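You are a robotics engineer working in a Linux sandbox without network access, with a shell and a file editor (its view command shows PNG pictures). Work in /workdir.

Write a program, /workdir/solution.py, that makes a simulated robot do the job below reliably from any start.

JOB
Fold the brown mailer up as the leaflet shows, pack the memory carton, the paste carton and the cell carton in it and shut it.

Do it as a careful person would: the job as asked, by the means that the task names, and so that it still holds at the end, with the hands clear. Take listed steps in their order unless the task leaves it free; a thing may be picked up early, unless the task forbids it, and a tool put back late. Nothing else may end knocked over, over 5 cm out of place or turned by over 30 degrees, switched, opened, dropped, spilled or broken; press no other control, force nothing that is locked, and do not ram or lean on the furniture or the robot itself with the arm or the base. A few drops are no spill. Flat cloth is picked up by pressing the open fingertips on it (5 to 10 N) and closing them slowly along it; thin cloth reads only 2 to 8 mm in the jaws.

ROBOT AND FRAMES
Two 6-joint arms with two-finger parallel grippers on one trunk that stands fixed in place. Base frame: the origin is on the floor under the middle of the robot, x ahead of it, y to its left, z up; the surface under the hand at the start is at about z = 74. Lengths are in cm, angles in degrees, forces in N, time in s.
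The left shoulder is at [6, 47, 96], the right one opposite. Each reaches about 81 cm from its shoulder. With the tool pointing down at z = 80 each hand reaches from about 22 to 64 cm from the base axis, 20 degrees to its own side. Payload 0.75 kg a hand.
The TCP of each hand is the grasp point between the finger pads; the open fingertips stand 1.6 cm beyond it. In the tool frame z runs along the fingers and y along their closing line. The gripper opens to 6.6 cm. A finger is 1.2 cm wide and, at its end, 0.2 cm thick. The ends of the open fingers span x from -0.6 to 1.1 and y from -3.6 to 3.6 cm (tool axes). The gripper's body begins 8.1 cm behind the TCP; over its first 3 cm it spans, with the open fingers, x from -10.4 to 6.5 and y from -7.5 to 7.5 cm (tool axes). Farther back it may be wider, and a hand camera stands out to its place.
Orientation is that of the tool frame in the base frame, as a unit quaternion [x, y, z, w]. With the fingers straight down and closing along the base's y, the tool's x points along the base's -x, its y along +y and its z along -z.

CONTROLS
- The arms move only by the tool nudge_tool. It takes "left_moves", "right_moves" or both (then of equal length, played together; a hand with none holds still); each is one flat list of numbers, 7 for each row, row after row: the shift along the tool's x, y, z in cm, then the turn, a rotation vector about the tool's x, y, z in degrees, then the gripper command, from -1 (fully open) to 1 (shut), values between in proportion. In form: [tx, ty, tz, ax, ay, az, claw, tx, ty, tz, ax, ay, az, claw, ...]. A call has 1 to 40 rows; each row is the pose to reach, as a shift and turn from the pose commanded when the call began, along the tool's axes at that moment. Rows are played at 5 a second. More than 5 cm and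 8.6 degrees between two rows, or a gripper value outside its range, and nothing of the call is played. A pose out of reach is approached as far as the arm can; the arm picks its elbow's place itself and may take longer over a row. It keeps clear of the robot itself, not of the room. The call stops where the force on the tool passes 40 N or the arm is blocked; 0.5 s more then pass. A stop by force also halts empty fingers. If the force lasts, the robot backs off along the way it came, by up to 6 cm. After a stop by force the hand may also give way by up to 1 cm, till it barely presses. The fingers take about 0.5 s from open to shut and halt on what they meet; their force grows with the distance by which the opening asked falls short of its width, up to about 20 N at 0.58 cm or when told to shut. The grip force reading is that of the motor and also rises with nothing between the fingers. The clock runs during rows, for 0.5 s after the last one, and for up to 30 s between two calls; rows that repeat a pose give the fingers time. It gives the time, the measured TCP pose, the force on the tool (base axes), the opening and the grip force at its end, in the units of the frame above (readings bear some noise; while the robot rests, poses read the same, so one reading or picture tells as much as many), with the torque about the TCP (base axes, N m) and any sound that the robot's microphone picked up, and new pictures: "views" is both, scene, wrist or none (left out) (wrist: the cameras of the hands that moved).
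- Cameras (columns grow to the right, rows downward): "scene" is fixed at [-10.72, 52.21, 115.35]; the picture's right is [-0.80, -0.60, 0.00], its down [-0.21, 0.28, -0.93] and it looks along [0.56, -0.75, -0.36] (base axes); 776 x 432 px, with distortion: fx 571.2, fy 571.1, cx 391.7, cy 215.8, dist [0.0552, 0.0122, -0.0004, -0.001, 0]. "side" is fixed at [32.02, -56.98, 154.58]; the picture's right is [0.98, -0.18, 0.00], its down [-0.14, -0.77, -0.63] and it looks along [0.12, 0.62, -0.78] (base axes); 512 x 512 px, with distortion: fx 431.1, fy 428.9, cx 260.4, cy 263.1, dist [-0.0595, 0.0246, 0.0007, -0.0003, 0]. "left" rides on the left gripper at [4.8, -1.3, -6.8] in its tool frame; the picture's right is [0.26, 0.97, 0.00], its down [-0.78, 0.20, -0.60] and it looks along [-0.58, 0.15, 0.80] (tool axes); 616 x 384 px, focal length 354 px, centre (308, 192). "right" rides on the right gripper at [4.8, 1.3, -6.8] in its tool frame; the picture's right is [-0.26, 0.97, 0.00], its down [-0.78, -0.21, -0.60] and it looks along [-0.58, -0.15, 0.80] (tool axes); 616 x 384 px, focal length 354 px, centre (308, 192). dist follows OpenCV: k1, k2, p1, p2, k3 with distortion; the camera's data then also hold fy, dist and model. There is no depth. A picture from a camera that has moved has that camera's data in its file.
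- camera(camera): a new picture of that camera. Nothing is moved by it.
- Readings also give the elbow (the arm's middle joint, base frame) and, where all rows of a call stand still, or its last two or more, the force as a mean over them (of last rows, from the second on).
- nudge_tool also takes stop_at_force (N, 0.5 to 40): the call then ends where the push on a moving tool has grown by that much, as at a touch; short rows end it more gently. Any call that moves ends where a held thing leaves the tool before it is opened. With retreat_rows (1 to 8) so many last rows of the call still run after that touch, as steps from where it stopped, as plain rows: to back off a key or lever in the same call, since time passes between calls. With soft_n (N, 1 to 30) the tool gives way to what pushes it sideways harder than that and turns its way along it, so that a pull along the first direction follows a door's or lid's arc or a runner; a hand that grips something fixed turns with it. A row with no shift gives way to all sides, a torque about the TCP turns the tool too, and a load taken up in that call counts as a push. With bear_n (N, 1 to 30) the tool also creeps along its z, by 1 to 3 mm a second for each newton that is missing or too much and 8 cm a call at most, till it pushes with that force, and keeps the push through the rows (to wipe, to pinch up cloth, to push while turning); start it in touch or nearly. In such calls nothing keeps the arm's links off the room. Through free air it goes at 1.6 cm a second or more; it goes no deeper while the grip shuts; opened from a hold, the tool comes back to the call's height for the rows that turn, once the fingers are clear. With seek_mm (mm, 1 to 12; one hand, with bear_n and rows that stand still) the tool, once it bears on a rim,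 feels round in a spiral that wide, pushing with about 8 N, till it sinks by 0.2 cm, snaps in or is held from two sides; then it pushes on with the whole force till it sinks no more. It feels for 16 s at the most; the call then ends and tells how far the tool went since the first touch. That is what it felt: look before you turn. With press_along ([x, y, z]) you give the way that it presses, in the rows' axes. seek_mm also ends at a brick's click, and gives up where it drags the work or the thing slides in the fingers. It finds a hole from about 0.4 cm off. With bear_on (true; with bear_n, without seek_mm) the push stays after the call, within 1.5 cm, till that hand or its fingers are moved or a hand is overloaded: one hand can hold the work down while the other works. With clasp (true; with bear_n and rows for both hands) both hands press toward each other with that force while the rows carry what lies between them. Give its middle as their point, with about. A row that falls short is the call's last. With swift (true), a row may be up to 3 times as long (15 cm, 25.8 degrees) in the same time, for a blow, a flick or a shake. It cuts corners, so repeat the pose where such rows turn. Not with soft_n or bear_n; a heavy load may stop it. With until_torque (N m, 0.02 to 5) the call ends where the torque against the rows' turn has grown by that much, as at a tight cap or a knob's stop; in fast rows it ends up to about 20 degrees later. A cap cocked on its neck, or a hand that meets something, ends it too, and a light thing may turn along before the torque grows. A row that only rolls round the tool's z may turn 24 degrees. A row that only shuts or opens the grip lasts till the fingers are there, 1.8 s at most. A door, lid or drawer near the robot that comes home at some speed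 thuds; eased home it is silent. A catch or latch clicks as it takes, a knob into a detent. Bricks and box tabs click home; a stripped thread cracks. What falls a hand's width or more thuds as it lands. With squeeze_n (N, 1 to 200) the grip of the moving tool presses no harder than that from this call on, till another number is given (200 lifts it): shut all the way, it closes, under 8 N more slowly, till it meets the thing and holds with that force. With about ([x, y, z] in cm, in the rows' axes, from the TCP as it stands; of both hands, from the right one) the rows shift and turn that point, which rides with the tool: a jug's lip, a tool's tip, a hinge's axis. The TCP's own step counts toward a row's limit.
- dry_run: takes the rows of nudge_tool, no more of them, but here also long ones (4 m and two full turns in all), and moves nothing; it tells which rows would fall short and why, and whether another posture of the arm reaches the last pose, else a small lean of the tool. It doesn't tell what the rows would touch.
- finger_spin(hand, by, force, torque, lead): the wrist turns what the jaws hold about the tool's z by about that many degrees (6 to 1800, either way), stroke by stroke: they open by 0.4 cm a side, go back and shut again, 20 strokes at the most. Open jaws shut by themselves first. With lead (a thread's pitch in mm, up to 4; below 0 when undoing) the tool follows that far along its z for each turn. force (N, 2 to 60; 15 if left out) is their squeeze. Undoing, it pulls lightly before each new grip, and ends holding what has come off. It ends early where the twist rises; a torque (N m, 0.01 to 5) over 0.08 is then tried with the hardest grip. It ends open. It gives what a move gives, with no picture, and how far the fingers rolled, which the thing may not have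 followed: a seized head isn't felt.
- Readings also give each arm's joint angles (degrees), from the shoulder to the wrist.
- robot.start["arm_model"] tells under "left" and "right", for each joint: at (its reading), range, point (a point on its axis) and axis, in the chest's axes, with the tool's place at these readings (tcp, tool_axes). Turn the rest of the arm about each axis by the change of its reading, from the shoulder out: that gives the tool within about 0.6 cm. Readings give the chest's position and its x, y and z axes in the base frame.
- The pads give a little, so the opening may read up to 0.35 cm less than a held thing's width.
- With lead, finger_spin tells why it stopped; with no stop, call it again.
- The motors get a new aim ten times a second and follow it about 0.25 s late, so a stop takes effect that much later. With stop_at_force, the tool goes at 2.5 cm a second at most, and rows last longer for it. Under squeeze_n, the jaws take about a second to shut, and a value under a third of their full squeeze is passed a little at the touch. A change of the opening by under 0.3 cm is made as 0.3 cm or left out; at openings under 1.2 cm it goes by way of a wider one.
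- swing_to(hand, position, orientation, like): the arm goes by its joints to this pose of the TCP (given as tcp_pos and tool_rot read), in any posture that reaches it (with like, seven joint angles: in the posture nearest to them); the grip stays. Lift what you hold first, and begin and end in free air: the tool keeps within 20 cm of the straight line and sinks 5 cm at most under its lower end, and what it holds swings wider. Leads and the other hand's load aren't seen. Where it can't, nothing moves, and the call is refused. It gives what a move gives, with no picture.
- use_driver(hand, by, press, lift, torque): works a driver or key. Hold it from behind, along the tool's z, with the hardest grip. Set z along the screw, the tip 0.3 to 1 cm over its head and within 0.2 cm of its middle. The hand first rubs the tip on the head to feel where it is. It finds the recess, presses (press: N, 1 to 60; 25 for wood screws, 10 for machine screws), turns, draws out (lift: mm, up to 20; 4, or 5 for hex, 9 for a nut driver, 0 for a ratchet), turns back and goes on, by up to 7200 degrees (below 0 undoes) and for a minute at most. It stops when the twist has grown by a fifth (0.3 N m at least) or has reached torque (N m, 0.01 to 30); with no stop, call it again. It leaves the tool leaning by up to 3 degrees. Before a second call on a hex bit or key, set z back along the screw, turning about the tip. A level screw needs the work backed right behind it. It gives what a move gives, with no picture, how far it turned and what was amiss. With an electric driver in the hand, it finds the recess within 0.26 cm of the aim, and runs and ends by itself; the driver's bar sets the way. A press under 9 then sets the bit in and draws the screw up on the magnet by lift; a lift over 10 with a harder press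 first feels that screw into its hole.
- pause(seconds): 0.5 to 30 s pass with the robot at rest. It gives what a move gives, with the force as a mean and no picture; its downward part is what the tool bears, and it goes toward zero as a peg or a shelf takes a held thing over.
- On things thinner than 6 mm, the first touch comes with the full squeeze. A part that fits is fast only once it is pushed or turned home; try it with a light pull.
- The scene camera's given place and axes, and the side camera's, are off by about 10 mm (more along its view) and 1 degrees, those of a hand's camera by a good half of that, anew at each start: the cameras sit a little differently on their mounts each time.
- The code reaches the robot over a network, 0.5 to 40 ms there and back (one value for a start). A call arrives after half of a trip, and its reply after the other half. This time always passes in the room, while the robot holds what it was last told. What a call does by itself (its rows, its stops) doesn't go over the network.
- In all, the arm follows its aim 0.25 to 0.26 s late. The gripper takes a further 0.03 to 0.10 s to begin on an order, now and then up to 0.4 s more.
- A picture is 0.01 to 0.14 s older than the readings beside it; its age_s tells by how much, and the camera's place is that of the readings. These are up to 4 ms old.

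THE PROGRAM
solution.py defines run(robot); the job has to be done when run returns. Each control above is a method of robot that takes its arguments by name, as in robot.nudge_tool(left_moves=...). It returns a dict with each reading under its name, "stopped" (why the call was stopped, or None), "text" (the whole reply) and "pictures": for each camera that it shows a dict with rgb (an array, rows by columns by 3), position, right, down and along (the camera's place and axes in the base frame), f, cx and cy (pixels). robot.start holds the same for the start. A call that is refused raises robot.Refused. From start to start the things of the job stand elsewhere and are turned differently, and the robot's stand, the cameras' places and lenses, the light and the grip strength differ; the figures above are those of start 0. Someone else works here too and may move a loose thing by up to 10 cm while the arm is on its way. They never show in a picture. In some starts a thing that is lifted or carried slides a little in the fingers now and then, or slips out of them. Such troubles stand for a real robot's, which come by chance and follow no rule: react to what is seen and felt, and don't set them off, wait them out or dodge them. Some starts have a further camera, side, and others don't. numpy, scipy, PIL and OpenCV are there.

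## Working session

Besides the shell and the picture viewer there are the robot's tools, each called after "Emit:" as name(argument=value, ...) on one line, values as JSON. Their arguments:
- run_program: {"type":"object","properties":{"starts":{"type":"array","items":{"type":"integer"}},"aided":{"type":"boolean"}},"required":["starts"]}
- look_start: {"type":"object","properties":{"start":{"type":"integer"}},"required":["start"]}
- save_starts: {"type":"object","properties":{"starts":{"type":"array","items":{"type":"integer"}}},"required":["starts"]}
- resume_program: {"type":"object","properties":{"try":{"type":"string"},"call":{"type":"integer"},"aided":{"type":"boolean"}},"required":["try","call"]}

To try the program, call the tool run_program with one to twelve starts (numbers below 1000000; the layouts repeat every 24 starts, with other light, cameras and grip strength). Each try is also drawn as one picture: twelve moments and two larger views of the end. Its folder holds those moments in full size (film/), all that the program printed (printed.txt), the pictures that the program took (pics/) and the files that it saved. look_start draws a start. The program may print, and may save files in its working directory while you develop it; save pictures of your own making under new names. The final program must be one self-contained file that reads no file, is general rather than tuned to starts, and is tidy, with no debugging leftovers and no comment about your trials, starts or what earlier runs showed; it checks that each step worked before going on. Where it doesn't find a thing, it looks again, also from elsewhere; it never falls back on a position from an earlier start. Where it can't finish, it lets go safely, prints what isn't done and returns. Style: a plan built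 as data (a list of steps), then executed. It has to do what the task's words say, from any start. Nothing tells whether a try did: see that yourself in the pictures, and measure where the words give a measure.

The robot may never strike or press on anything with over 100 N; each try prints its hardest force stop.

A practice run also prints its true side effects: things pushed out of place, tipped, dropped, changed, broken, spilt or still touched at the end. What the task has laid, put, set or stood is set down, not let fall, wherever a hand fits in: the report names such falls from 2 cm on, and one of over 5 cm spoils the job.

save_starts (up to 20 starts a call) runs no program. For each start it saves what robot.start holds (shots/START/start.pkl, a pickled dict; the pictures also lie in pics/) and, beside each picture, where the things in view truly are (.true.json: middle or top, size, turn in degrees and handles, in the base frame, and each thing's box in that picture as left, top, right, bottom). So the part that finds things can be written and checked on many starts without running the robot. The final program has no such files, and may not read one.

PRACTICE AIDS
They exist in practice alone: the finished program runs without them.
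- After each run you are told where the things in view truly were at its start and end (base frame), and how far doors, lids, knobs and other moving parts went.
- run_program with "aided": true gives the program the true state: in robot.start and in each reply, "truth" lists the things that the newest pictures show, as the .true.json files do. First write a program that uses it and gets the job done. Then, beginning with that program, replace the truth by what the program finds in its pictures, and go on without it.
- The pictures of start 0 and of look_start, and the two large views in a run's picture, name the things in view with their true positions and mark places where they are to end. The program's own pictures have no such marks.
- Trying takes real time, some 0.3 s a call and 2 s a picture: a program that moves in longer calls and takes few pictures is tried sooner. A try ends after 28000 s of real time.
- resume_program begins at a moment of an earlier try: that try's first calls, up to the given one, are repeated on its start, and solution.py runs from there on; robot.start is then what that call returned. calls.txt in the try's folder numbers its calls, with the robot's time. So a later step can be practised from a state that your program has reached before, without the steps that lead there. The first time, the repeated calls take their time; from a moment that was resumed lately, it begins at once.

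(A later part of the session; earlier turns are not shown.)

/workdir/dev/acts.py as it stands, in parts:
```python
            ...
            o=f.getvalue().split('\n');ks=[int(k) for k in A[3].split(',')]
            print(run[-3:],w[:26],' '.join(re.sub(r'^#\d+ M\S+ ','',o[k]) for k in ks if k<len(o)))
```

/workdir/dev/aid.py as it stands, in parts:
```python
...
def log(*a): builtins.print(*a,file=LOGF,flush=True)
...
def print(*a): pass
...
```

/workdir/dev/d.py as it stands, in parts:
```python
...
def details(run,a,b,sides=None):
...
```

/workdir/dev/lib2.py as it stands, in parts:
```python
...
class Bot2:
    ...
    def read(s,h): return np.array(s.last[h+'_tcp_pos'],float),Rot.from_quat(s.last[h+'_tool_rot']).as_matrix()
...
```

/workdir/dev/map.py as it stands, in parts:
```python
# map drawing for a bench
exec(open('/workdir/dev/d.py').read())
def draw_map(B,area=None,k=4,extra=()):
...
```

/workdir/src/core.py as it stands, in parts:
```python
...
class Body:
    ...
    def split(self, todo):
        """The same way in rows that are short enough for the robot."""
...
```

```bash
cd /workdir; cat runs/076_start208/log.txt | tail -60; for s in 201 203 204 205 207 210 211; do echo == $s; grep -n "FAILED\|INJECT\|lift the lid\|force\|Trouble" runs/076_start$s/log.txt | cut -c1-170; done; tail -n +13 /tmp/sim_new.txt | cut -c1-250
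```

```text
  #25 paste 0.86 [31.8,13.6,53.1,0.0,0.0,0.0] e[-0.3,0.1,0.0,0.1] tilt0
  #25 paste/side 0.68 [31.9,13.6,56.8,0.0,0.0,0.0] e[-0.2,0.1,0.4,3.8] tilt0
  #25 cell 0.89 [57.0,15.2,91.7,0.0,0.0,0.0] e[-0.6,0.1,0.0,-0.3] tilt0
  #25 cell/side 0.55 [56.2,15.2,92.7,0.0,0.0,0.0] e[-1.4,0.1,1.0,0.7] tilt0
#25 move the cartons out of the way
  #28 paste 0.96 [31.7,13.6,53.4,0.0,0.0,0.0] e[-0.4,0.1,0.0,0.4] tilt0
  #39 paste 0.95 [29.0,19.6,73.3,0.0,0.0,0.0] e[-0.4,0.0,0.0,0.3] tilt0
#41 bring the mailer to its place
  #45 t80 cpu0.4 M[45.2,-9.4,-121.0] e[-0.6,0.4,-0.2] 
  #54 t92 cpu0.5 M[44.9,-9.1,-91.0] e[-0.5,0.4,0.2] 
#54 bring the mailer to its place
  #58 t95 cpu0.4 M[44.9,-9.1,-91.0] e[-0.6,0.4,0.5] 
  #67 t106 cpu1.4 M[45.2,-9.0,-64.0] e[-0.5,0.4,0.1] 
#67 bring the mailer to its place
  #71 t110 cpu0.4 M[45.2,-9.0,-64.0] e[-0.6,0.4,0.0] 
  #80 t122 cpu0.5 M[43.3,-9.1,-30.0] e[-0.5,0.3,0.5] 
#80 bring the mailer to its place
  #84 t124 cpu0.6 M[43.3,-9.1,-30.0] e[-0.5,0.4,0.6] 
  #93 t135 cpu0.8 M[41.9,-9.9,-4.0] e[-0.5,0.3,0.1] 
#93 measure up
#116 bend up the back ear
  #119 t170 cpu0.4 M[41.9,-9.9,-4.0] e[-0.3,0.2,-0.1] 
  #129 t183 cpu1.2 M[42.0,-9.4,-4.0] e[-0.3,0.2,0.0] RBE=15 
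#129 bend up the front ear
  #132 t188 cpu0.3 M[42.0,-9.4,-4.0] e[-0.3,0.3,-0.1] 
  #142 t202 cpu1.3 M[42.4,-8.9,-5.0] e[-0.3,0.2,0.0] RFE=16 
#142 hold the mailer
  #145 t208 cpu0.3 M[42.4,-8.9,-5.0] e[-0.3,0.2,-0.1] 
  #151 t211 cpu0.6 M[42.4,-8.9,-5.0] e[-0.3,0.2,-0.0] 
#151 lift the back wall
  #163 t232 cpu3.8 M[42.4,-8.9,-5.0] e[-0.3,0.2,0.0] BW=26 RBE=26 
#163 lift the front wall
  #175 t258 cpu4.4 M[42.6,-8.8,-5.0] e[-0.3,0.2,-0.1] FW=21 RFE=26 
#175 hold the mailer
  #180 t272 cpu0.3 M[42.6,-8.8,-5.0] e[-0.2,0.2,-0.6] 
  #186 t276 cpu0.7 M[42.6,-8.7,-5.0] e[-0.4,0.1,0.0] 
#186 raise the back wall
  #196 t320 cpu6.7 M[42.4,-8.6,-6.0] e[-0.4,0.2,0.5] BW=86 L=2 LBE=-10(+10) RBE=?(-5) 
#196 let go of the mailer
#198 bring the mailer to its place
  #202 t335 cpu0.6 M[42.4,-8.6,-6.0] e[-0.4,0.1,0.5] LBE=-10(+10) RBE=-3 
  #211 t344 cpu0.7 M[41.3,-10.6,2.0] e[-0.3,0.2,0.2] LBE=-10(+10) 
#211 hold the mailer
  #214 t347 cpu0.4 M[41.3,-10.6,2.0] e[-0.3,0.3,-0.2] BW=82 LBE=-10(+10) 
  #220 t351 cpu0.7 M[41.3,-10.5,2.0] e[-0.4,0.2,0.3] LBE=-10(+10) 
#220 raise the front wall
  #230 t378 cpu3.3 M[41.5,-10.4,3.0] e[-0.3,0.2,0.0] FW=84 LBE=-10(+10) RFE=-2 
#230 hold the mailer
  #235 t390 cpu0.4 M[41.6,-10.5,3.0] e[-0.3,0.3,-0.4] 
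  #242 t395 cpu0.9 M[41.4,-10.5,3.0] e[-0.3,0.3,0.3] FW=89 
#242 fold the left back ear in
  #253 t420 cpu6.5 M[41.4,-10.6,3.0] e[-0.3,0.3,0.4] BW=64 LBE=89(+4) 
#253 fold the left front ear in
  #264 t451 cpu3.6 M[41.4,-10.6,4.0] e[-0.3,0.2,-0.3] FW=89 LFE=-2 
#264 fold the left front ear in
  #275 t480 cpu3.2 M[41.4,-10.6,4.0] e[-0.3,0.2,-0.2] FW=89 LFE=-2 
#275 fold the left front ear in
  #286 t508 cpu3.2 M[41.4,-10.6,4.0] e[-0.3,0.2,-0.0] FW=89 LFE=-2(+3) 
  #293 t517 cpu0.9 M[41.6,-10.5,3.0] e[-0.3,0.2,0.2] 
#293 NOT DONE fold the left front ear in
== 201
82:  #380 FAILED the memory carton has been moved
121:  INJECTED MISS ('T', 85)
126:#609 lift the lid back
== 203
2:  #25 FAILED the blank isn't in sight
15:  #72 FAILED the paste carton isn't between the fingers
21:  #85 FAILED the paste carton has been moved
135:  INJECTED MISS ('T', 92)
140:#676 lift the lid back
== 204
123:  INJECTED MISS ('O', (0.8, 0, 2.2))
129:#646 lift the lid back
== 205
121:  INJECTED MISS ('O', (0.5, 0, 1.6))
127:#624 lift the lid back
== 207
116:  INJECTED MISS ('T', 92)
121:#600 lift the lid back
== 210
19:  #77 FAILED the mailer has been moved
23:  #90 stopped in row 5 (right hand): the force on the tool passed its limit at 40 N (the readings are from after the
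24:  #90 FAILED stopped in row 5 (right hand): the force on the tool passed its limit at 40 N (the readings are from after the stop); the commanded pose is now the measur
28:  #105 stopped in row 4 (right hand): the force on the tool passed its limit at 40 N (the readings are from after the
29:  #105 FAILED stopped in row 4 (right hand): the force on the tool passed its limit at 40 N (the readings are from after the stop); the commanded pose is now the measu
33:  #120 stopped in row 5 (right hand): the force on the tool passed its limit at 40 N (the readings are from after the
34:  #120 FAILED stopped in row 5 (right hand): the force on the tool passed its limit at 40 N (the readings are from after the stop); the commanded pose is now the measu
38:  #135 stopped in row 6 (right hand): the force on the tool passed its limit at 40 N (the readings are from after the
39:  #135 FAILED stopped in row 6 (right hand): the force on the tool passed its limit at 40 N (the readings are from after the stop); the commanded pose is now the measu
145:  INJECTED MISS ('O', (0.5, 0, 1.6))
150:#685 lift the lid back
== 211
127:  INJECTED MISS ('T', 80)
132:#648 lift the lid back
r109 [ 41. -10.] 840s 332c 196p cpu26 rcarry:m(15,180)>[68,-38,170] rcarry:p(45,0)>[71,-27,49] lcarry:c(45,180)>[64,6,133] rpack:m(15,180) rcarry:p(45,0)>[66,-28,49] rpack:p(15,0) lcarry:c(45,180)>[38,6,193] rpack:c(15,180) 
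r111 [ 41. -10.] 807s 316c 201p cpu30 rslide:m30>[48,-4,-12] rcarry:m(15,0)>[59,-48,-12] rcarry:p(15,0)>[32,-50,163] rcarry:c(15,0)>[42,-52,145] rpack:m(15,0) rpack:p(15,0) rpack:c(15,0) 
r116 [ 41. -10.] 831s 328c 190p cpu23 lcarry:m(15,0)>[42,22,9] lcarry:c(15,180)>[54,9,107] lcarry:m(15,0)>[35,9,29] rpack:m(15,0) lcarry:p(45,0)>[40,6,371] rpack:p(15,0) lcarry:c(15,180)>[40,8,207] rpack:c(15,180) 
r96 [ 37.5 -11. ] 874s 349c 205p cpu43 lslide:c30>[48,3,0] lcarry:m(15,180)>[54,12,81] lcarry:p(15,0)>[30,10,-71] rcarry:p(15,180)>[64,-27,-111] rcarry:c(45,0)>[54,-34,0] [lift_wall carton right 0.3] [fold_ear carton right 0.0] lcarry:m(15,180)>[38,8
r97 [ 41. -10.] 844s 343c 194p cpu57 lslide:p30>[44,14,94] lslide:c30>[56,14,89] lcarry:m(15,0)>[35,9,107] rcarry:m(25,0)>[36,-42,167] lcarry:p(15,0)>[38,8,34] rcarry:p(15,0)>[56,-38,-46] [fold_ear carton right 0.0] rpack:m(15,0) rpack:p(15,0) lcarry
r99 [ 38.5 -11. ] 894s 372c 221p cpu351 lslide:p30>[53,14,225] lcarry:m(15,180)>[30,21,11] lcarry:p(15,0)>[54,14,265] lcarry:c(15,0)>[46,21,183] [fold_ear carton left 0.7] lcarry:m(15,180)>[29,12,91] rpack:m(15,0) lcarry:p(15,0)>[38,8,385] rpack:p(15
2 [ 41. -10.] 855s 340c 192p cpu333 lcarry:m(15,0)>[56,15,0] rcarry:p(15,0)>[66,-30,44] lcarry:c(25,180)>[54,8,185] [fold_ear carton left 0.3] lcarry:m(15,0)>[38,8,80] rpack:m(15,0) rpack:p(15,0) lslide:c30>[54,9,185] lcarry:c(15,180)>[38,8,205] rpac
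4 [ 41. -10.] 827s 322c 190p cpu40 rslide:c40>[53,-6,69] lcarry:m(15,180)>[54,10,95] lcarry:p(15,180)>[28,9,92] rcarry:c(15,0)>[62,-39,69] [fold_ear carton left 0.5] lcarry:m(15,180)>[38,8,215] rpack:m(15,180) rpack:p(15,0) rpack:c(15,0) 
6 [ 37.5 -10. ] 855s 350c 205p cpu38 lcarry:m(15,0)>[40,22,157] lcarry:c(15,180)>[54,16,95] lcarry:m(15,0)>[32,10,97] rpack:m(15,0) lslide:p30>[41,9,21] lcarry:p(15,0)>[38,8,21] rpack:p(15,0) lcarry:c(15,180)>[40,8,215] rpack:c(15,180) 
8 [ 39. -10.] 854s 337c 203p cpu41 lcarry:m(15,0)>[38,22,6] lcarry:p(15,180)>[54,16,103] lcarry:m(15,0)>[32,10,46] rpack:m(15,0) lcarry:p(15,180)>[38,8,43] rpack:p(15,0) lcarry:c(25,0)>[38,8,-103] rpack:c(15,180) 
12 [ 41. -10.] 852s 343c 192p cpu36 lcarry:m(15,0)>[38,8,93] rcarry:m(15,0)>[56,-40,153] lcarry:p(35,180)>[58,8,172] lcarry:c(15,0)>[54,15,-4] [fold_ear carton left 0.2] [fold_ear carton right 0.2] rpack:m(15,0) lcarry:p(25,180)>[38,8,212] rpack:p(15
14 [ 41. -10.] 876s 340c 192p cpu36 lslide:m30>[53,10,24] lcarry:m(15,0)>[56,10,4] rcarry:p(25,0)>[68,-28,52] rcarry:c(45,0)>[56,-40,24] lcarry:m(15,0)>[36,8,24] rpack:m(15,0) rcarry:p(25,0)>[66,-30,52] rpack:p(15,0) rpack:c(15,0) 
16 [ 41. -10.] 819s 326c 202p cpu29 lcarry:p(15,0)>[29,20,77] [fold_ear carton left 0.5] lcarry:m(15,0)>[35,9,94] rpack:m(15,0) lcarry:p(15,0)>[29,12,97] rpack:p(15,0) lcarry:c(15,180)>[40,8,214] rpack:c(15,180) 
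17 [ 41. -10.] 830s 316c 188p cpu39 lcarry:m(15,180)>[59,16,186] lcarry:p(15,180)>[28,10,87] rcarry:c(15,0)>[56,-38,45] [fold_ear carton right 0.5] lcarry:m(15,180)>[38,8,206] rpack:m(15,180) rpack:p(15,0) rpack:c(15,0) 
18 [ 38.5 -11. ] 879s 348c 223p cpu57 rslide:c30>[52,-9,105] rcarry:m(15,0)>[65,-32,65] rcarry:p(25,0)>[64,-40,-10] rcarry:c(15,0)>[59,-46,245] rpack:m(15,0) rcarry:p(0,0)>[62,-39,-10] rpack:p(15,0) rpack:c(15,0) 
19 [ 37. -12.] 894s 357c 223p cpu59 lcarry:m(15,180)>[56,9,116] lcarry:p(15,0)>[59,18,3] rcarry:c(15,0)>[59,-42,48] lcarry:m(15,180)>[38,8,76] rpack:m(15,0) lcarry:p(15,0)>[38,8,23] rpack:p(15,0) rpack:c(15,0) 
23 [ 35.5 -10. ] 838s 328c 207p cpu50 rcarry:m(15,180)>[59,-36,90] lcarry:p(25,180)>[59,8,169] rcarry:c(25,0)>[65,-44,56] rpack:m(15,0) lcarry:p(25,180)>[38,6,189] rpack:p(15,180) rpack:c(15,0) 
```

```bash
cd /workdir; cat dev/d.py; OMP_NUM_THREADS=1 python3 dev/d.py 076_start208 253 266 l; ls runs/076_start208 runs/076_start208/film | head -40; sed -n 1,45p runs/076_start210/log.txt | cut -c1-200
```

```text
# d.py run from to [side]: per-call details in the mailer's frame
exec(open('/workdir/dev/v.py').read())
_a=open('/workdir/dev/aid.py').read();exec(_a[_a.index('def short'):_a.index('Worker.__eq__')])
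def load(run):
    R=Replay(run);S=pickle.load(open(f'/workdir/runs/{run}/states.pkl','rb'));return R,S
def bench_at(R,S,s,n):
    st=dict(R.get(0),pictures=S['pictures'])
    for h in SIDES:
        a=s['arms'][h];st.update({h+'_tcp_pos':a['read'][0],h+'_tool_rot':Rotation.from_matrix(a['read'][1]).as_quat(),h+'_grip_width':a['width'],h+'_wrist_force':a['force']})
    B=Bench(Rb(st));restore(B,pickle.loads(pickle.dumps(s)));return B
def views_at(R,B,n,k):
    i=[e[0] for e in R.log].index(n);V=[]
    for j in range(i-k+1,i+1):
        for c,p in R.get(j)['pictures'].items(): V.append(View(c,p,B.body,B.mounts[c]))
    return V
def details(run,a,b,sides=None):
    R,S=load(run);tr=[t for t in S['tracks'] if 'creases' in t and 'brown mailer' in t['F']];t=min(tr,key=lambda t:abs(t['n']-a));B=bench_at(R,S,t['state'],a)
    g=np.median([u['place'][:2]-u['F']['brown mailer']['centre'][:2] for u in sorted(tr,key=lambda t:abs(t['n']-a))[:5]],0);said={}
    for n,name,k,e,T in R.log:
        if not a<=n<=b or name=='camera': continue
        m=T['brown mailer'];p=tplace(m,1);o=vec(*p[:2]+g,74);M=rot_z(p[2]);s=f"#{n} M{p[0]:.1f},{p[1]:.1f},{p[2]:.0f}"+(f",t{m['tilt']}" if m['tilt'] else '')
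        for c,v in T.items():
            if 'now' in v and abs(said.get(c,0)-v['now'])>1.5: said[c]=v['now'];s+=f" {short(tname(c))}={v['now']:.0f}"
        for h in SIDES:
            if h+'_moves' in k or sides and h[0] in sides:
                A=B.body[h];A.take(e);s+=f" |{h[0]}{len(k.get(h+'_moves',[]))//7} w{A.width:.1f} "+' '.join(str((M.T@(A.now(f).tip-o)).round(1).tolist()).replace(' ','') for f in((1,-1) if A.width>.5 else(0,)))+f" F{(M.T@A.force).round().astype(int).tolist()}".replace(', ',',')
        print(s,*[l for l in e['text'].split('\n') if 'hear' in l],str(e['stopped'] or '')[:60])
if __name__=='__main__' and len(sys.argv)>3 and sys.argv[0].endswith('d.py'): details(sys.argv[1],int(sys.argv[2]),int(sys.argv[3]),*sys.argv[4:])
#254 M41.4,-10.6,3 RBE=-3 BW=64 RFE=-2 FW=89 LBE=89 |l13 w0.0 [-7.9,15.7,8.5] F[2,-1,2] 
#255 M41.4,-10.6,3 |l5 w0.0 [-7.7,12.3,3.5] F[-4,5,5] 
#256 M41.4,-10.6,3 LFE=6 |l7 w0.0 [-2.5,11.4,3.9] F[-5,5,6] 
#257 M41.4,-10.6,3 LFE=-14 |l7 w0.0 [-4.1,5.9,3.5] F[-5,7,5] 
#258 M41.4,-10.6,4 |l0 w0.0 [-4.0,5.9,3.5] F[-2,6,5] 
#259 M41.4,-10.6,4 LFE=-2 |l16 w0.0 [-2.4,15.9,12.9] F[7,-6,-7] 
#260 M41.4,-10.6,4 |l14 w6.6 [-0.3,23.9,16.8] [-4.8,19.7,19.3] F[2,-1,-7] 
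#265 M41.4,-10.6,4 |l14 w0.0 [-7.6,15.8,8.5] F[0,2,3] 
#266 M41.4,-10.6,4 |l5 w0.0 [-7.5,12.3,3.4] F[-4,6,4] 
runs/076_start208:
calls.txt
film
film.png
log.txt
pics
printed.txt
rec.pkl
solution.py
states.pkl

runs/076_start208/film:
00_0s.png
01_60s.png
02_102s.png
03_133s.png
04_183s.png
05_224s.png
06_294s.png
07_351s.png
08_395s.png
09_444s.png
10_508s.png
11_517s.png
#0 find the things
  #25 memory 0.96 [30.6,-5.9,165.5,0.0,0.0,0.0] e[0.2,0.2,0.0,0.5] tilt0
  #25 memory/side 0.40 [30.8,-5.7,184.7,0.0,0.0,0.0] e[0.4,0.4,1.3,19.7] tilt0
  #25 paste 0.97 [38.3,3.9,52.4,0.0,0.0,0.0] e[0.2,0.2,0.0,0.4] tilt0
  #25 paste/side 0.78 [38.4,3.8,231.9,0.0,0.0,0.0] e[0.3,0.1,0.4,-0.1] tilt0
  #25 cell 0.99 [55.4,-6.1,75.8,0.0,0.0,0.0] e[0.3,0.3,0.0,-0.2] tilt0
  #25 cell/side 0.49 [54.5,-5.8,76.3,0.0,0.0,0.0] e[-0.6,0.6,1.0,0.3] tilt0
#25 move the cartons out of the way
  #28 memory 0.97 [30.6,-5.8,165.6,0.0,0.0,0.0] e[0.2,0.3,0.0,0.6] tilt0
  #39 memory 0.97 [65.1,-31.9,64.6,0.0,0.0,0.0] e[0.4,0.4,0.0,0.6] tilt0
#41 move the cartons out of the way
  #44 paste 0.96 [38.3,4.0,52.4,0.0,0.0,0.0] e[0.2,0.3,0.0,0.4] tilt0
  #56 paste 0.97 [60.7,-43.8,51.8,0.0,0.0,0.0] e[0.3,0.4,0.0,-0.2] tilt0
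#58 move the cartons out of the way
  #61 cell 0.96 [55.3,-6.0,76.6,0.0,0.0,0.0] e[0.2,0.4,0.0,0.6] tilt0
  #72 cell 0.96 [71.1,-42.5,35.6,0.0,0.0,0.0] e[0.3,0.5,0.0,0.6] tilt0
#74 bring the mailer to its place
  #77 t176 cpu0.3 M[34.1,-35.2,-70.0] e[0.3,0.5,-0.4] 
  #77 FAILED the mailer has been moved
  #84 t181 cpu0.6 M[34.1,-35.2,-70.0] e[0.3,0.5,-0.4] 
#84 bring the mailer to its place
  #87 t184 cpu0.3 M[34.1,-35.2,-70.0] e[0.3,0.5,-0.4] 
  #90 stopped in row 5 (right hand): the force on the tool passed its limit at 40 N (the readings are from after the
  #90 FAILED stopped in row 5 (right hand): the force on the tool passed its limit at 40 N (the readings are from after the stop); the commanded pose is now the measured one
  #99 t195 cpu0.6 M[34.5,-33.3,-71.0] e[0.4,0.5,-0.2] 
#99 bring the mailer to its place
  #102 t198 cpu0.4 M[34.5,-33.3,-71.0] e[0.4,0.4,-0.2] 
  #105 stopped in row 4 (right hand): the force on the tool passed its limit at 40 N (the readings are from after the
  #105 FAILED stopped in row 4 (right hand): the force on the tool passed its limit at 40 N (the readings are from after the stop); the commanded pose is now the measured one
  #114 t209 cpu0.6 M[34.6,-32.4,-71.0] e[0.4,0.4,-0.6] 
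#114 bring the mailer to its place
  #117 t212 cpu0.3 M[34.6,-32.4,-71.0] e[0.4,0.4,-0.6] 
  #120 stopped in row 5 (right hand): the force on the tool passed its limit at 40 N (the readings are from after the
  #120 FAILED stopped in row 5 (right hand): the force on the tool passed its limit at 40 N (the readings are from after the stop); the commanded pose is now the measured one
  #129 t223 cpu0.6 M[35.0,-30.9,-72.0] e[0.4,0.4,-0.2] 
#129 bring the mailer to its place
  #132 t225 cpu0.5 M[35.0,-30.9,-72.0] e[0.4,0.5,-0.3] 
  #135 stopped in row 6 (right hand): the force on the tool passed its limit at 40 N (the readings are from after the
  #135 FAILED stopped in row 6 (right hand): the force on the tool passed its limit at 40 N (the readings are from after the stop); the commanded pose is now the measured one
  #144 t236 cpu0.6 M[35.5,-27.7,-73.0] e[0.4,0.4,-0.1] 
#144 bring the mailer to its place
  #148 t240 cpu0.5 M[35.5,-27.7,-73.0] e[0.5,0.4,-0.3] 
  #157 t253 cpu0.6 M[39.3,-13.2,-64.0] e[0.3,0.3,-0.2] 
#157 bring the mailer to its place
  #161 t256 cpu0.4 M[39.3,-13.2,-64.0] e[0.4,0.3,-0.3] 
```

View /workdir/runs/076_start208/film.png

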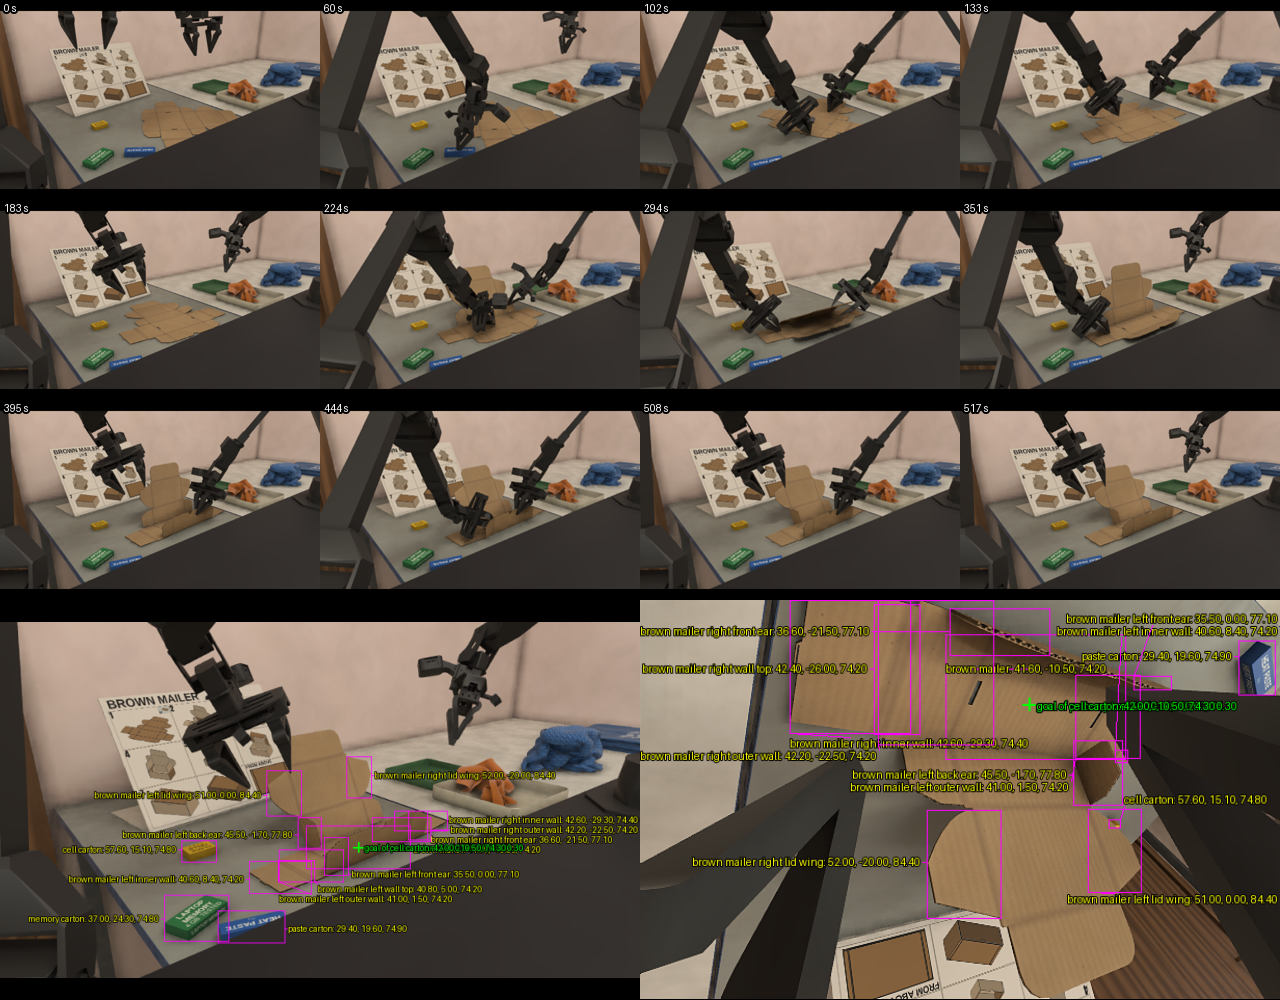

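```bash
cd /workdir; grep -n "EAR_Y\|^SIDE_Y\|^WALL_X" src/model.py | head; sed -n 1,75p src/model.py; cat > /tmp/e1.py <<'E'
exec(open('/workdir/dev/d.py').read().split("if __name__")[0])
import glob,io,contextlib
for run in sorted(glob.glob('/workdir/runs/07[456]_*')):
    run=run.split('/')[-1]
    L=open(f'/workdir/runs/{run}/log.txt').read()
    for which in sys.argv[1:]:
      for m in re.finditer(rf'^#(\d+) fold the {which} ear in',L,re.M):
        n=int(m[1]);f=io.StringIO()
        with contextlib.redirect_stdout(f): details(run,n+1,n+4,which[0])
        ls=f.getvalue().split('\n')
        print(run[-3:],which,' ## '.join(re.sub(r'#\d+ M\S+','',l).replace(' w0.0','') for l in ls[1:4]))
E
OMP_NUM_THREADS=1 python3 /tmp/e1.py 'left front' 'right front' | sort -k2,2 -s
```

```text
8:WALL_X, WALL_HEIGHT, LID_LENGTH = 5.15, 6.3, 9.94
9:SIDE_Y, EAR_Y, WING_Y = 8.82, 8.5, 7.71
94:                ("front ear", "front wall", EAR_Y, [(-x, y) for x, y in ear]),
95:                ("back ear", "back wall", EAR_Y, ear),


# ---------------------------------------------------------------- the things
# The mailer's frame lies on the table under the middle of its floor: x points to the
# lid, y to the left. All outlines are those of the flat blank.

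CARD = 0.3
WALL_X, WALL_HEIGHT, LID_LENGTH = 5.15, 6.3, 9.94
SIDE_Y, EAR_Y, WING_Y = 8.82, 8.5, 7.71
TOP_Y, INNER_Y, EDGE_Y = 15.13, 15.82, 21.8


def mirrored(half):
    return half + [(x, -y) for x, y in half[::-1]]


class Face:
    """A flat convex piece of a thing, with points spread along its edges and over it."""

    def __init__(self, outline, thickness, spacing):
        corners = np.array(outline, float)
        sides = np.roll(corners, -1, 0) - corners
        lengths = np.linalg.norm(sides, axis=1)
        normals = sides[:, ::-1] * (1, -1) / lengths[:, None]
        self.normals = normals * np.sign(((corners - corners.mean(0)) * normals).sum(1))[:, None]
        self.limits = (corners * self.normals).sum(1)
        self.thickness = thickness
        self.corners = np.c_[corners, np.full(len(corners), thickness / 2)]
        self.rim, self.outward = np.array([
            ((*corner + side * along / length, thickness / 2), (*normal, 0))
            for corner, side, length, normal in zip(corners, sides, lengths, self.normals) if length > 0.9
            for along in np.linspace(0.3, length - 0.3, max(2, int(length / spacing)))]).swapaxes(0, 1)
        grid = corners.mean(0) + np.mgrid[-4:5, -4:5].reshape(2, -1).T * 4 * spacing
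        grid = grid[self.holds(grid, -0.2)]
        self.spread = np.c_[grid, np.full(len(grid), thickness / 2)]

    def holds(self, points, margin=0.0):
        return (points[:, :2] @ self.normals.T <= self.limits + margin).all(1)


class Thing:
    """Something made of faces. `place` is x, y, turn, lift, pitch and roll."""
    halo = np.zeros((0, 3))

    def __init__(self, name, place):
        self.name = name
        self.place = np.r_[place, np.zeros(6 - len(place))].astype(float)

    @property
    def origin(self):
        return vec(self.place[0], self.place[1], TABLE + self.place[3])

    @property
    def axes(self):
        return rot_z(self.place[2]) @ rot_y(self.place[4]) @ rot_x(self.place[5])

    def point(self, *own):
        return self.origin + self.axes @ own

    def at(self, *place):
        """A likeness of the thing at another place."""
        other = copy(self)
        Thing.__init__(other, self.name, place)
        return other

    def gather(self, kind):
        """The faces' corners, rim or spread points in the base frame."""
        return np.vstack([getattr(self.faces[name], kind) @ axes.T + shift
                          for name, (axes, shift) in self.frames().items()])

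    def pierce(self, eye, points):
        """For rays from the eye through the points: how far along them (1 at the
        point) the first face lies, and that face's normal."""
        first, normal = np.full(len(points), np.inf), np.zeros((len(points), 3))
        for name, (axes, shift) in self.frames().items():
170 left front  |l5 [-7.8,12.2,3.5] F[-5,4,4]  ##  LFE=48 |l7 [-3.0,11.2,3.8] F[-8,6,4]  ##  LFE=165 |l7 [-3.9,5.8,3.5] F[-5,6,6] 
171 left front  |l5 [-7.8,12.3,3.5] F[-5,5,5]  ##  LFE=48 |l7 [-2.7,11.4,3.8] F[-8,5,5]  ##  LFE=161 |l7 [-3.7,6.0,3.6] F[-5,7,5] 
172 left front  |l5 [-7.6,12.1,3.5] F[-4,5,5]  ##  LFE=47 |l7 [-2.9,11.3,3.8] F[-6,7,5]  ##  LFE=166 |l7 [-3.8,6.0,3.4] F[-5,8,5] 
174 left front  |l5 [-7.7,12.4,3.5] F[-5,5,5]  ##  LFE=49 |l7 [-2.6,11.4,3.7] F[-7,8,5]  ##  LFE=162 |l7 [-3.7,6.0,3.4] F[-5,8,5] 
180 left front  |l5 [-7.7,12.2,3.3] F[-5,5,5]  ##  LFE=51 |l7 [-2.7,11.3,3.9] F[-8,7,6]  ##  LFE=165 |l7 [-3.9,5.9,3.6] F[-5,8,5] 
186 left front  |l5 [-7.3,12.4,3.5] F[-6,5,5]  ##  LFE=5 |l7 [-2.4,11.5,3.8] F[-8,5,5]  ##  LFE=-14 |l7 [-3.9,6.0,3.4] F[-5,8,5] 
186 left front  |l5 [-7.7,12.3,3.4] F[-5,5,4]  ##  LFE=48 |l7 [-2.2,11.6,3.7] F[-7,8,5]  ##  LFE=163 |l7 [-3.7,6.1,3.5] F[-5,8,5] 
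187 left front  |l5 [-7.6,12.2,3.5] F[-4,5,5]  ##  LFE=6 |l7 [-2.5,11.3,3.9] F[-5,5,4]  ##  LFE=-14 |l7 [-4.1,5.9,3.5] F[-4,7,6] 
187 left front  |l5 [-7.5,12.4,3.4] F[-5,5,6]  ##  LFE=48 |l7 [-2.2,11.7,3.8] F[-7,7,5]  ##  LFE=164 |l7 [-3.8,6.0,3.5] F[-4,7,4] 
189 left front  |l5 [-7.6,12.2,3.3] F[-4,5,4]  ##  LFE=4 |l7 [-2.5,11.3,3.8] F[-5,4,5]  ##  LFE=-14 |l7 [-4.1,6.0,3.5] F[-5,9,5] 
189 left front  |l5 [-7.7,12.1,3.3] F[-4,6,5]  ##  LFE=6 |l7 [-2.6,11.2,3.8] F[-6,7,5]  ##  LFE=-15 |l7 [-4.1,5.9,3.4] F[-5,8,6] 
189 left front  |l5 [-7.5,12.2,3.4] F[-4,5,5]  ##  LFE=49 |l7 [-2.8,11.3,3.8] F[-7,7,4]  ##  LFE=164 |l7 [-3.9,5.9,3.6] F[-5,7,4] 
192 left front  |l5 [-8.0,12.3,3.5] F[-6,5,6]  ##  LFE=45 |l7 [-3.1,11.4,3.7] F[-8,8,6]  ##  LFE=169 |l7 [-4.1,6.1,3.5] F[-5,8,5] 
193 left front  |l5 [-7.6,12.2,3.4] F[-5,6,5]  ##  LFE=49 |l7 [-2.3,11.6,3.7] F[-7,8,4]  ##  RFE=2 LFE=165 |l7 [-3.9,6.0,3.4] F[-5,8,5] 
195 left front  |l5 [-7.7,12.1,3.4] F[-4,5,5]  ##  LFE=47 |l7 [-2.8,11.3,3.9] F[-7,7,5]  ##  LFE=166 |l7 [-3.8,5.9,3.6] F[-5,6,6] 
196 left front  |l5 [-7.7,12.2,3.5] F[-6,4,5]  ##  LFE=49 |l7 [-2.9,11.1,3.8] F[-8,7,6]  ##  LFE=169 |l7 [-3.9,5.8,3.4] F[-6,6,5] 
197 left front  |l5 [-7.3,12.3,3.5] F[-5,4,5]  ##  LFE=50 |l7 [-2.4,11.2,3.9] F[-7,7,4]  ##  LFE=164 |l7 [-3.6,5.9,3.5] F[-4,5,4] 
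198 left front  |l5 [-7.7,12.3,3.4] F[-5,5,5]  ##  LFE=48 |l7 [-2.8,11.4,3.7] F[-8,8,6]  ##  LFE=163 |l7 [-3.8,6.0,3.5] F[-5,8,6] 
200 left front  |l5 [-7.6,12.0,3.4] F[-5,6,4]  ##  LFE=49 |l7 [-2.6,11.3,3.8] F[-6,6,4]  ##  LFE=163 |l7 [-3.8,5.9,3.4] F[-5,7,5] 
202 left front  |l5 [-7.3,12.3,3.3] F[-4,5,4]  ##  LFE=48 |l7 [-2.6,11.3,3.9] F[-7,5,4]  ##  LFE=166 |l7 [-3.8,5.9,3.5] F[-5,7,6] 
206 left front  |l5 [-7.6,12.3,3.5] F[-4,5,6]  ##  LFE=48 |l7 [-2.6,11.4,3.7] F[-6,6,6]  ##  LFE=167 |l7 [-3.9,6.0,3.5] F[-4,7,6] 
209 left front  |l5 [-7.5,12.2,3.5] F[-6,4,5]  ##  LFE=49 |l7 [-2.8,11.2,3.9] F[-8,5,4]  ##  LFE=166 |l7 [-3.8,5.8,3.5] F[-5,5,6] 
201 left front  |l5 [-7.2,12.3,3.5] F[-5,5,4]  ##  LFE=51 |l7 [-2.5,11.3,3.7] F[-7,6,4]  ##  LFE=160 |l7 [-3.5,6.0,3.4] F[-5,7,4] 
203 left front  |l5 [-7.6,12.3,3.4] F[-5,4,6]  ##  LFE=50 |l7 [-2.8,11.2,3.7] F[-8,6,5]  ##  LFE=169 |l7 [-4.0,5.6,3.4] F[-6,7,6] 
204 left front  |l5 [-7.5,12.2,3.5] F[-5,5,5]  ##  LFE=7 |l7 [-2.4,11.2,3.8] F[-6,6,5]  ##  LFE=-14 |l7 [-4.0,5.8,3.5] F[-5,7,5] 
204 left front  |l5 [-7.6,12.3,3.5] F[-4,6,5]  ##  LFE=50 |l7 [-2.3,11.5,3.8] F[-5,6,5]  ##  LFE=160 |l7 [-3.7,6.1,3.5] F[-4,7,5] 
205 left front  |l5 [-7.7,12.3,3.4] F[-4,7,4]  ##  LFE=48 |l7 [-2.8,11.4,3.7] F[-8,7,6]  ##  LFE=164 |l7 [-3.9,6.0,3.4] F[-7,8,5] 
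207 left front  |l5 [-7.6,12.3,3.5] F[-5,6,5]  ##  LFE=47 |l7 [-2.7,11.4,3.8] F[-7,7,6]  ##  LFE=167 |l7 [-3.8,6.0,3.5] F[-5,8,5] 
208 left front  |l5 [-7.7,12.3,3.5] F[-4,5,5]  ##  LFE=6 |l7 [-2.5,11.4,3.9] F[-5,5,6]  ##  LFE=-14 |l7 [-4.1,5.9,3.5] F[-5,7,5] 
208 left front  |l5 [-7.4,12.3,3.4] F[-4,6,4]  ##  LFE=6 |l7 [-2.4,11.5,3.9] F[-5,6,5]  ##  LFE=-14 |l7 [-4.0,5.9,3.5] F[-4,8,5] 
208 left front  |l5 [-7.4,12.3,3.4] F[-3,6,6]  ##  LFE=5 |l7 [-2.4,11.4,3.8] F[-5,6,4]  ##  LFE=-13 |l7 [-4.0,6.0,3.4] F[-5,8,5] 
210 left front  |l5 [-7.6,12.3,3.5] F[-5,6,5]  ##  LFE=46 |l7 [-2.3,11.7,3.7] F[-8,8,5]  ##  LFE=165 |l7 [-3.8,6.0,3.4] F[-5,7,4] 
211 left front  |l5 [-7.5,12.2,3.5] F[-5,4,6]  ##  LFE=49 |l7 [-2.6,11.2,3.9] F[-7,7,4]  ##  LFE=163 |l7 [-3.6,5.8,3.6] F[-5,7,4] 
170 right front  |r5 [-7.6,-12.3,3.5] F[-5,-2,5]  ##  RFE=49 |r7 [-2.8,-11.2,3.8] F[-7,-3,4]  ##  RFE=160 |r7 [-3.8,-6.2,3.3] F[6,1,-2] 
171 right front  |r5 [-7.5,-12.4,3.4] F[-6,-2,6]  ##  RFE=50 |r7 [-2.6,-11.2,3.7] F[-7,-3,5]  ##  RFE=154 |r7 [-3.4,-6.1,3.5] F[7,2,-3] 
172 right front  |r5 [-7.4,-12.4,3.5] F[-6,-2,6]  ##  RFE=48 |r7 [-2.9,-11.2,3.7] F[-7,-2,6]  ##  RFE=159 |r7 [-3.6,-6.1,3.4] F[5,0,-3] 
174 right front  |r5 [-7.4,-12.2,3.4] F[-4,-1,5]  ##  RFE=52 |r7 [-2.7,-11.2,3.8] F[-7,-3,5]  ##  RFE=153 |r7 [-3.4,-6.1,3.5] F[5,0,-2] 
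180 right front  |r5 [-7.4,-12.3,3.4] F[-5,-2,6]  ##  RFE=50 |r7 [-2.5,-11.2,4.0] F[-8,-2,5]  ##  RFE=156 |r7 [-3.4,-6.1,3.6] F[8,1,-5] 
186 right front  |r5 [-7.3,-12.3,3.5] F[-5,-3,6]  ##  RFE=51 |r7 [-2.5,-11.2,3.7] F[-6,-3,4]  ##  RFE=159 |r7 [-3.5,-6.1,3.3] F[6,1,-6] 
187 right front  |r5 [-7.7,-12.3,3.5] F[-4,-2,5]  ##  RFE=50 |r7 [-2.8,-11.2,3.7] F[-7,-3,5]  ##  RFE=158 |r7 [-3.7,-6.1,3.2] F[4,1,-6] 
189 right front  |r5 [-7.7,-12.4,3.5] F[-4,-2,6]  ##  RFE=50 |r7 [-2.7,-11.1,3.8] F[-7,-2,6]  ##  RFE=162 |r7 [-3.7,-6.1,3.3] F[8,2,-7] 
192 right front  |r5 [-7.6,-12.2,3.6] F[-4,-1,5]  ##  RFE=51 |r7 [-2.8,-11.2,3.8] F[-6,-2,4]  ##  RFE=159 |r7 [-3.7,-6.1,3.2] F[6,0,-5] 
193 right front  |r5 [-7.6,-12.3,3.5] F[-6,-1,5]  ##  RFE=50 |r7 [-2.8,-11.2,3.7] F[-8,-2,5]  ##  RFE=155 |r7 [-3.5,-6.2,3.3] F[8,0,-5] 
195 right front  |r5 [-7.7,-12.3,3.6] F[-5,-2,6]  ##  RFE=51 |r7 [-2.7,-11.2,3.7] F[-6,-3,5]  ##  RFE=154 |r7 [-3.5,-6.1,3.3] F[8,1,-4] 
196 right front  |r5 [-8.0,-12.1,3.4] F[-5,-2,6]  ##  RFE=48 |r7 [-3.0,-11.2,3.7] F[-7,-3,6]  ##  RFE=155 |r7 [-3.6,-6.2,3.4] F[4,0,1] 
197 right front  |r5 [-7.7,-12.2,3.5] F[-3,-2,5]  ##  RFE=48 |r7 [-2.9,-11.4,3.7] F[-6,-3,4]  ##  RFE=156 |r7 [-3.6,-6.4,3.2] F[6,0,-2] 
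198 right front  |r5 [-7.6,-12.4,3.5] F[-5,-2,6]  ##  RFE=48 |r7 [-2.8,-11.3,3.8] F[-7,-2,4]  ##  RFE=157 |r7 [-3.7,-6.2,3.4] F[6,1,-4] 
200 right front  |r5 [-7.5,-12.3,3.5] F[-5,-2,5]  ##  RFE=50 |r7 [-2.4,-11.4,3.8] F[-7,-3,6]  ##  RFE=154 |r7 [-3.5,-6.1,3.3] F[3,1,-2] 
202 right front  |r5 [-7.7,-12.2,3.4] F[-5,-3,4]  ##  RFE=51 |r7 [-2.7,-11.1,3.8] F[-6,-3,5]  ##  RFE=156 |r7 [-3.6,-6.1,3.5] F[4,0,-2] 
206 right front  |r5 [-7.7,-12.3,3.6] F[-5,-1,5]  ##  RFE=49 |r7 [-2.7,-11.1,3.8] F[-7,-2,6]  ##  RFE=156 |r7 [-3.5,-6.0,3.4] F[7,1,-8] 
209 right front  |r5 [-7.6,-12.2,3.5] F[-4,-1,6]  ##  RFE=52 |r7 [-2.6,-11.2,3.8] F[-7,-3,5]  ##  RFE=158 |r7 [-3.6,-6.1,3.4] F[4,-1,0] 
201 right front  |r5 [-7.6,-12.2,3.5] F[-4,-3,5]  ##  RFE=52 |r7 [-2.8,-11.1,3.7] F[-6,-2,4]  ##  RFE=156 |r7 [-3.6,-6.1,3.5] F[4,0,1] 
203 right front  |r5 [-7.4,-12.4,3.5] F[-4,-2,6]  ##  RFE=50 |r7 [-2.6,-11.2,3.8] F[-5,-3,5]  ##  RFE=155 |r7 [-3.5,-6.1,3.5] F[4,0,2] 
204 right front  |r5 [-7.6,-12.2,3.4] F[-6,-2,5]  ##  RFE=49 |r7 [-2.7,-11.1,3.9] F[-8,-2,4]  ##  RFE=159 |r7 [-3.6,-6.1,3.3] F[7,0,-9] 
205 right front  |r5 [-7.5,-12.3,3.5] F[-5,-2,5]  ##  RFE=50 |r7 [-2.7,-11.1,3.8] F[-7,-3,5]  ##  RFE=155 |r7 [-3.5,-6.2,3.5] F[7,0,-6] 
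207 right front  |r5 [-7.6,-12.3,3.6] F[-6,-1,5]  ##  RFE=50 |r7 [-2.8,-11.0,3.9] F[-7,-3,5]  ##  RFE=156 |r7 [-3.6,-6.0,3.3] F[8,0,-8] 
210 right front  |r5 [-7.8,-12.2,3.6] F[-5,-1,5]  ##  RFE=51 |r7 [-2.8,-11.2,3.8] F[-6,-3,6]  ##  RFE=158 |r7 [-3.7,-6.1,3.6] F[6,0,-4] 
211 right front  |r5 [-7.7,-12.4,3.5] F[-4,-2,5]  ##  RFE=50 |r7 [-2.3,-11.5,3.8] F[-5,-3,5]  ##  RFE=152 |r7 [-3.5,-6.3,3.3] F[5,0,-3] 
```

```bash
cd /workdir; cat > /tmp/rep.py <<'E'
import glob,re,sys,collections
C=collections.defaultdict(list)
runs=sorted(glob.glob('/workdir/runs/'+sys.argv[1]+'/log.txt'))
for f in runs:
    L=re.findall(r'^#\d+ (.*)',open(f).read(),re.M)
    for k,v in collections.Counter(L).items(): C[k].append((v,f.split('/')[-2][-3:]))
print(len(runs))
for k,v in C.items():
    cnt=collections.Counter(a for a,b in v);mode=cnt.most_common(1)[0][0]
    print(f'{k:34}',dict(sorted(cnt.items())),[b for a,b in v if a>mode][:9] if mode==1 else '')
E
python3 /tmp/rep.py '07[2456]_*'; sed -n 86,112p src/model.py
```

```text
38
find the things                    {1: 37, 2: 1} ['203']
move the cartons out of the way    {1: 1, 2: 4, 3: 10, 4: 10, 5: 6, 6: 3, 7: 2, 8: 1, 10: 1} 
bring the mailer to its place      {2: 9, 3: 14, 4: 7, 5: 3, 6: 4, 9: 1} 
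measure up                         {1: 38} []
bend up the back ear               {1: 34, 2: 4} ['147', '192', '193', '204']
bend up the front ear              {1: 36, 2: 2} ['180', '198']
hold the mailer                    {4: 1, 6: 4, 8: 9, 9: 14, 10: 5, 11: 4, 12: 1} 
lift the back wall                 {1: 38} []
lift the front wall                {1: 37, 2: 1} ['172']
raise the back wall                {1: 38} []
let go of the mailer               {1: 8, 2: 28, 3: 2} 
raise the front wall               {1: 38} []
fold the left back ear in          {1: 38} []
fold the left front ear in         {1: 31, 2: 4, 3: 3} ['147', '151', '186', '187', '189', '204', '208']
fold the right front ear in        {1: 37} []
fold the right back ear in         {1: 37} []
lift the right side                {1: 35, 2: 2} ['151', '203']
set the back wall upright          {1: 37} []
roll the right side wall over      {1: 37} []
lift the left side                 {1: 37} []
roll the left side wall over       {1: 37} []
pack the cartons                   {1: 1, 2: 1, 3: 4, 4: 6, 5: 12, 6: 6, 7: 4, 10: 2} 
look for a carton                  {1: 4, 2: 1} ['149']
bend the right wing in             {1: 34} []
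bend the left wing in              {1: 33} []
bend the tuck                      {1: 30, 2: 1, 3: 1, 4: 1} ['200', '206', '207']
shut the lid                       {1: 20, 2: 7, 3: 6} ['192', '193', '195', '196', '200', '206', '201', '203', '204']
END                                {1: 29} []
NOT DONE shut the lid              {1: 4} []
lift the lid back                  {1: 7} []
NOT DONE fold the left front ear in {1: 1} []
        "floor": (None, (0, 0), (1, 0), mirrored([(-5.15, 8.82), (5.15, 8.82)])),
        "front wall": ("floor", (-5.15, 0), (-1, 0), mirrored([(-11.37, 8.5), (-5.15, 8.5)])),
        "back wall": ("floor", (5.15, 0), (1, 0), mirrored([(5.15, 8.5), (11.45, 8.5)])),
        "lid": ("back wall", (11.45, 0), (1, 0), mirrored([(11.45, 7.71), (21.39, 7.71)])),
        "tuck": ("lid", (21.39, 0), (1, 0), mirrored([(21.39, 7.22), (25, 7.2), (26.42, 6.62), (27.02, 5.2)]))}
    ear = [(5.5, 8.5), (5.5, 12.6), (5.75, 13.05), (9.6, 13.05), (11.1, 10.7), (11.2, 8.5)]
    for side, s in SIDES.items():
        for name, parent, y, outline in (
                ("front ear", "front wall", EAR_Y, [(-x, y) for x, y in ear]),
                ("back ear", "back wall", EAR_Y, ear),
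                ("wing", "lid", WING_Y, [(11.75, 7.71), (11.8, 8.5), (12.3, 9.7), (13.7, 11.4), (16, 13),
                                         (19, 13), (20.72, 7.71)]),
                ("outer wall", "floor", SIDE_Y, [(-5.3, 8.82), (-5.3, 15.13), (5.3, 15.13), (5.3, 8.82)]),
                ("wall top", f"{side} outer wall", TOP_Y,
                 [(-4.95, 15.13), (-4.91, 15.82), (4.91, 15.82), (4.95, 15.13)]),
                ("inner wall", f"{side} wall top", INNER_Y,
                 [(-4.91, 15.82), (-4.6, 21.8), (4.6, 21.8), (4.91, 15.82)])):
            table[f"{side} {name}"] = (parent, (0, s * y), (0, s), [(x, s * y) for x, y in outline])
    return table


PANELS = panels()
CREASES = list(PANELS)[1:]


class Mailer(Thing):
    """Where the mailer lies, and how far each crease is folded (degrees)."""
```

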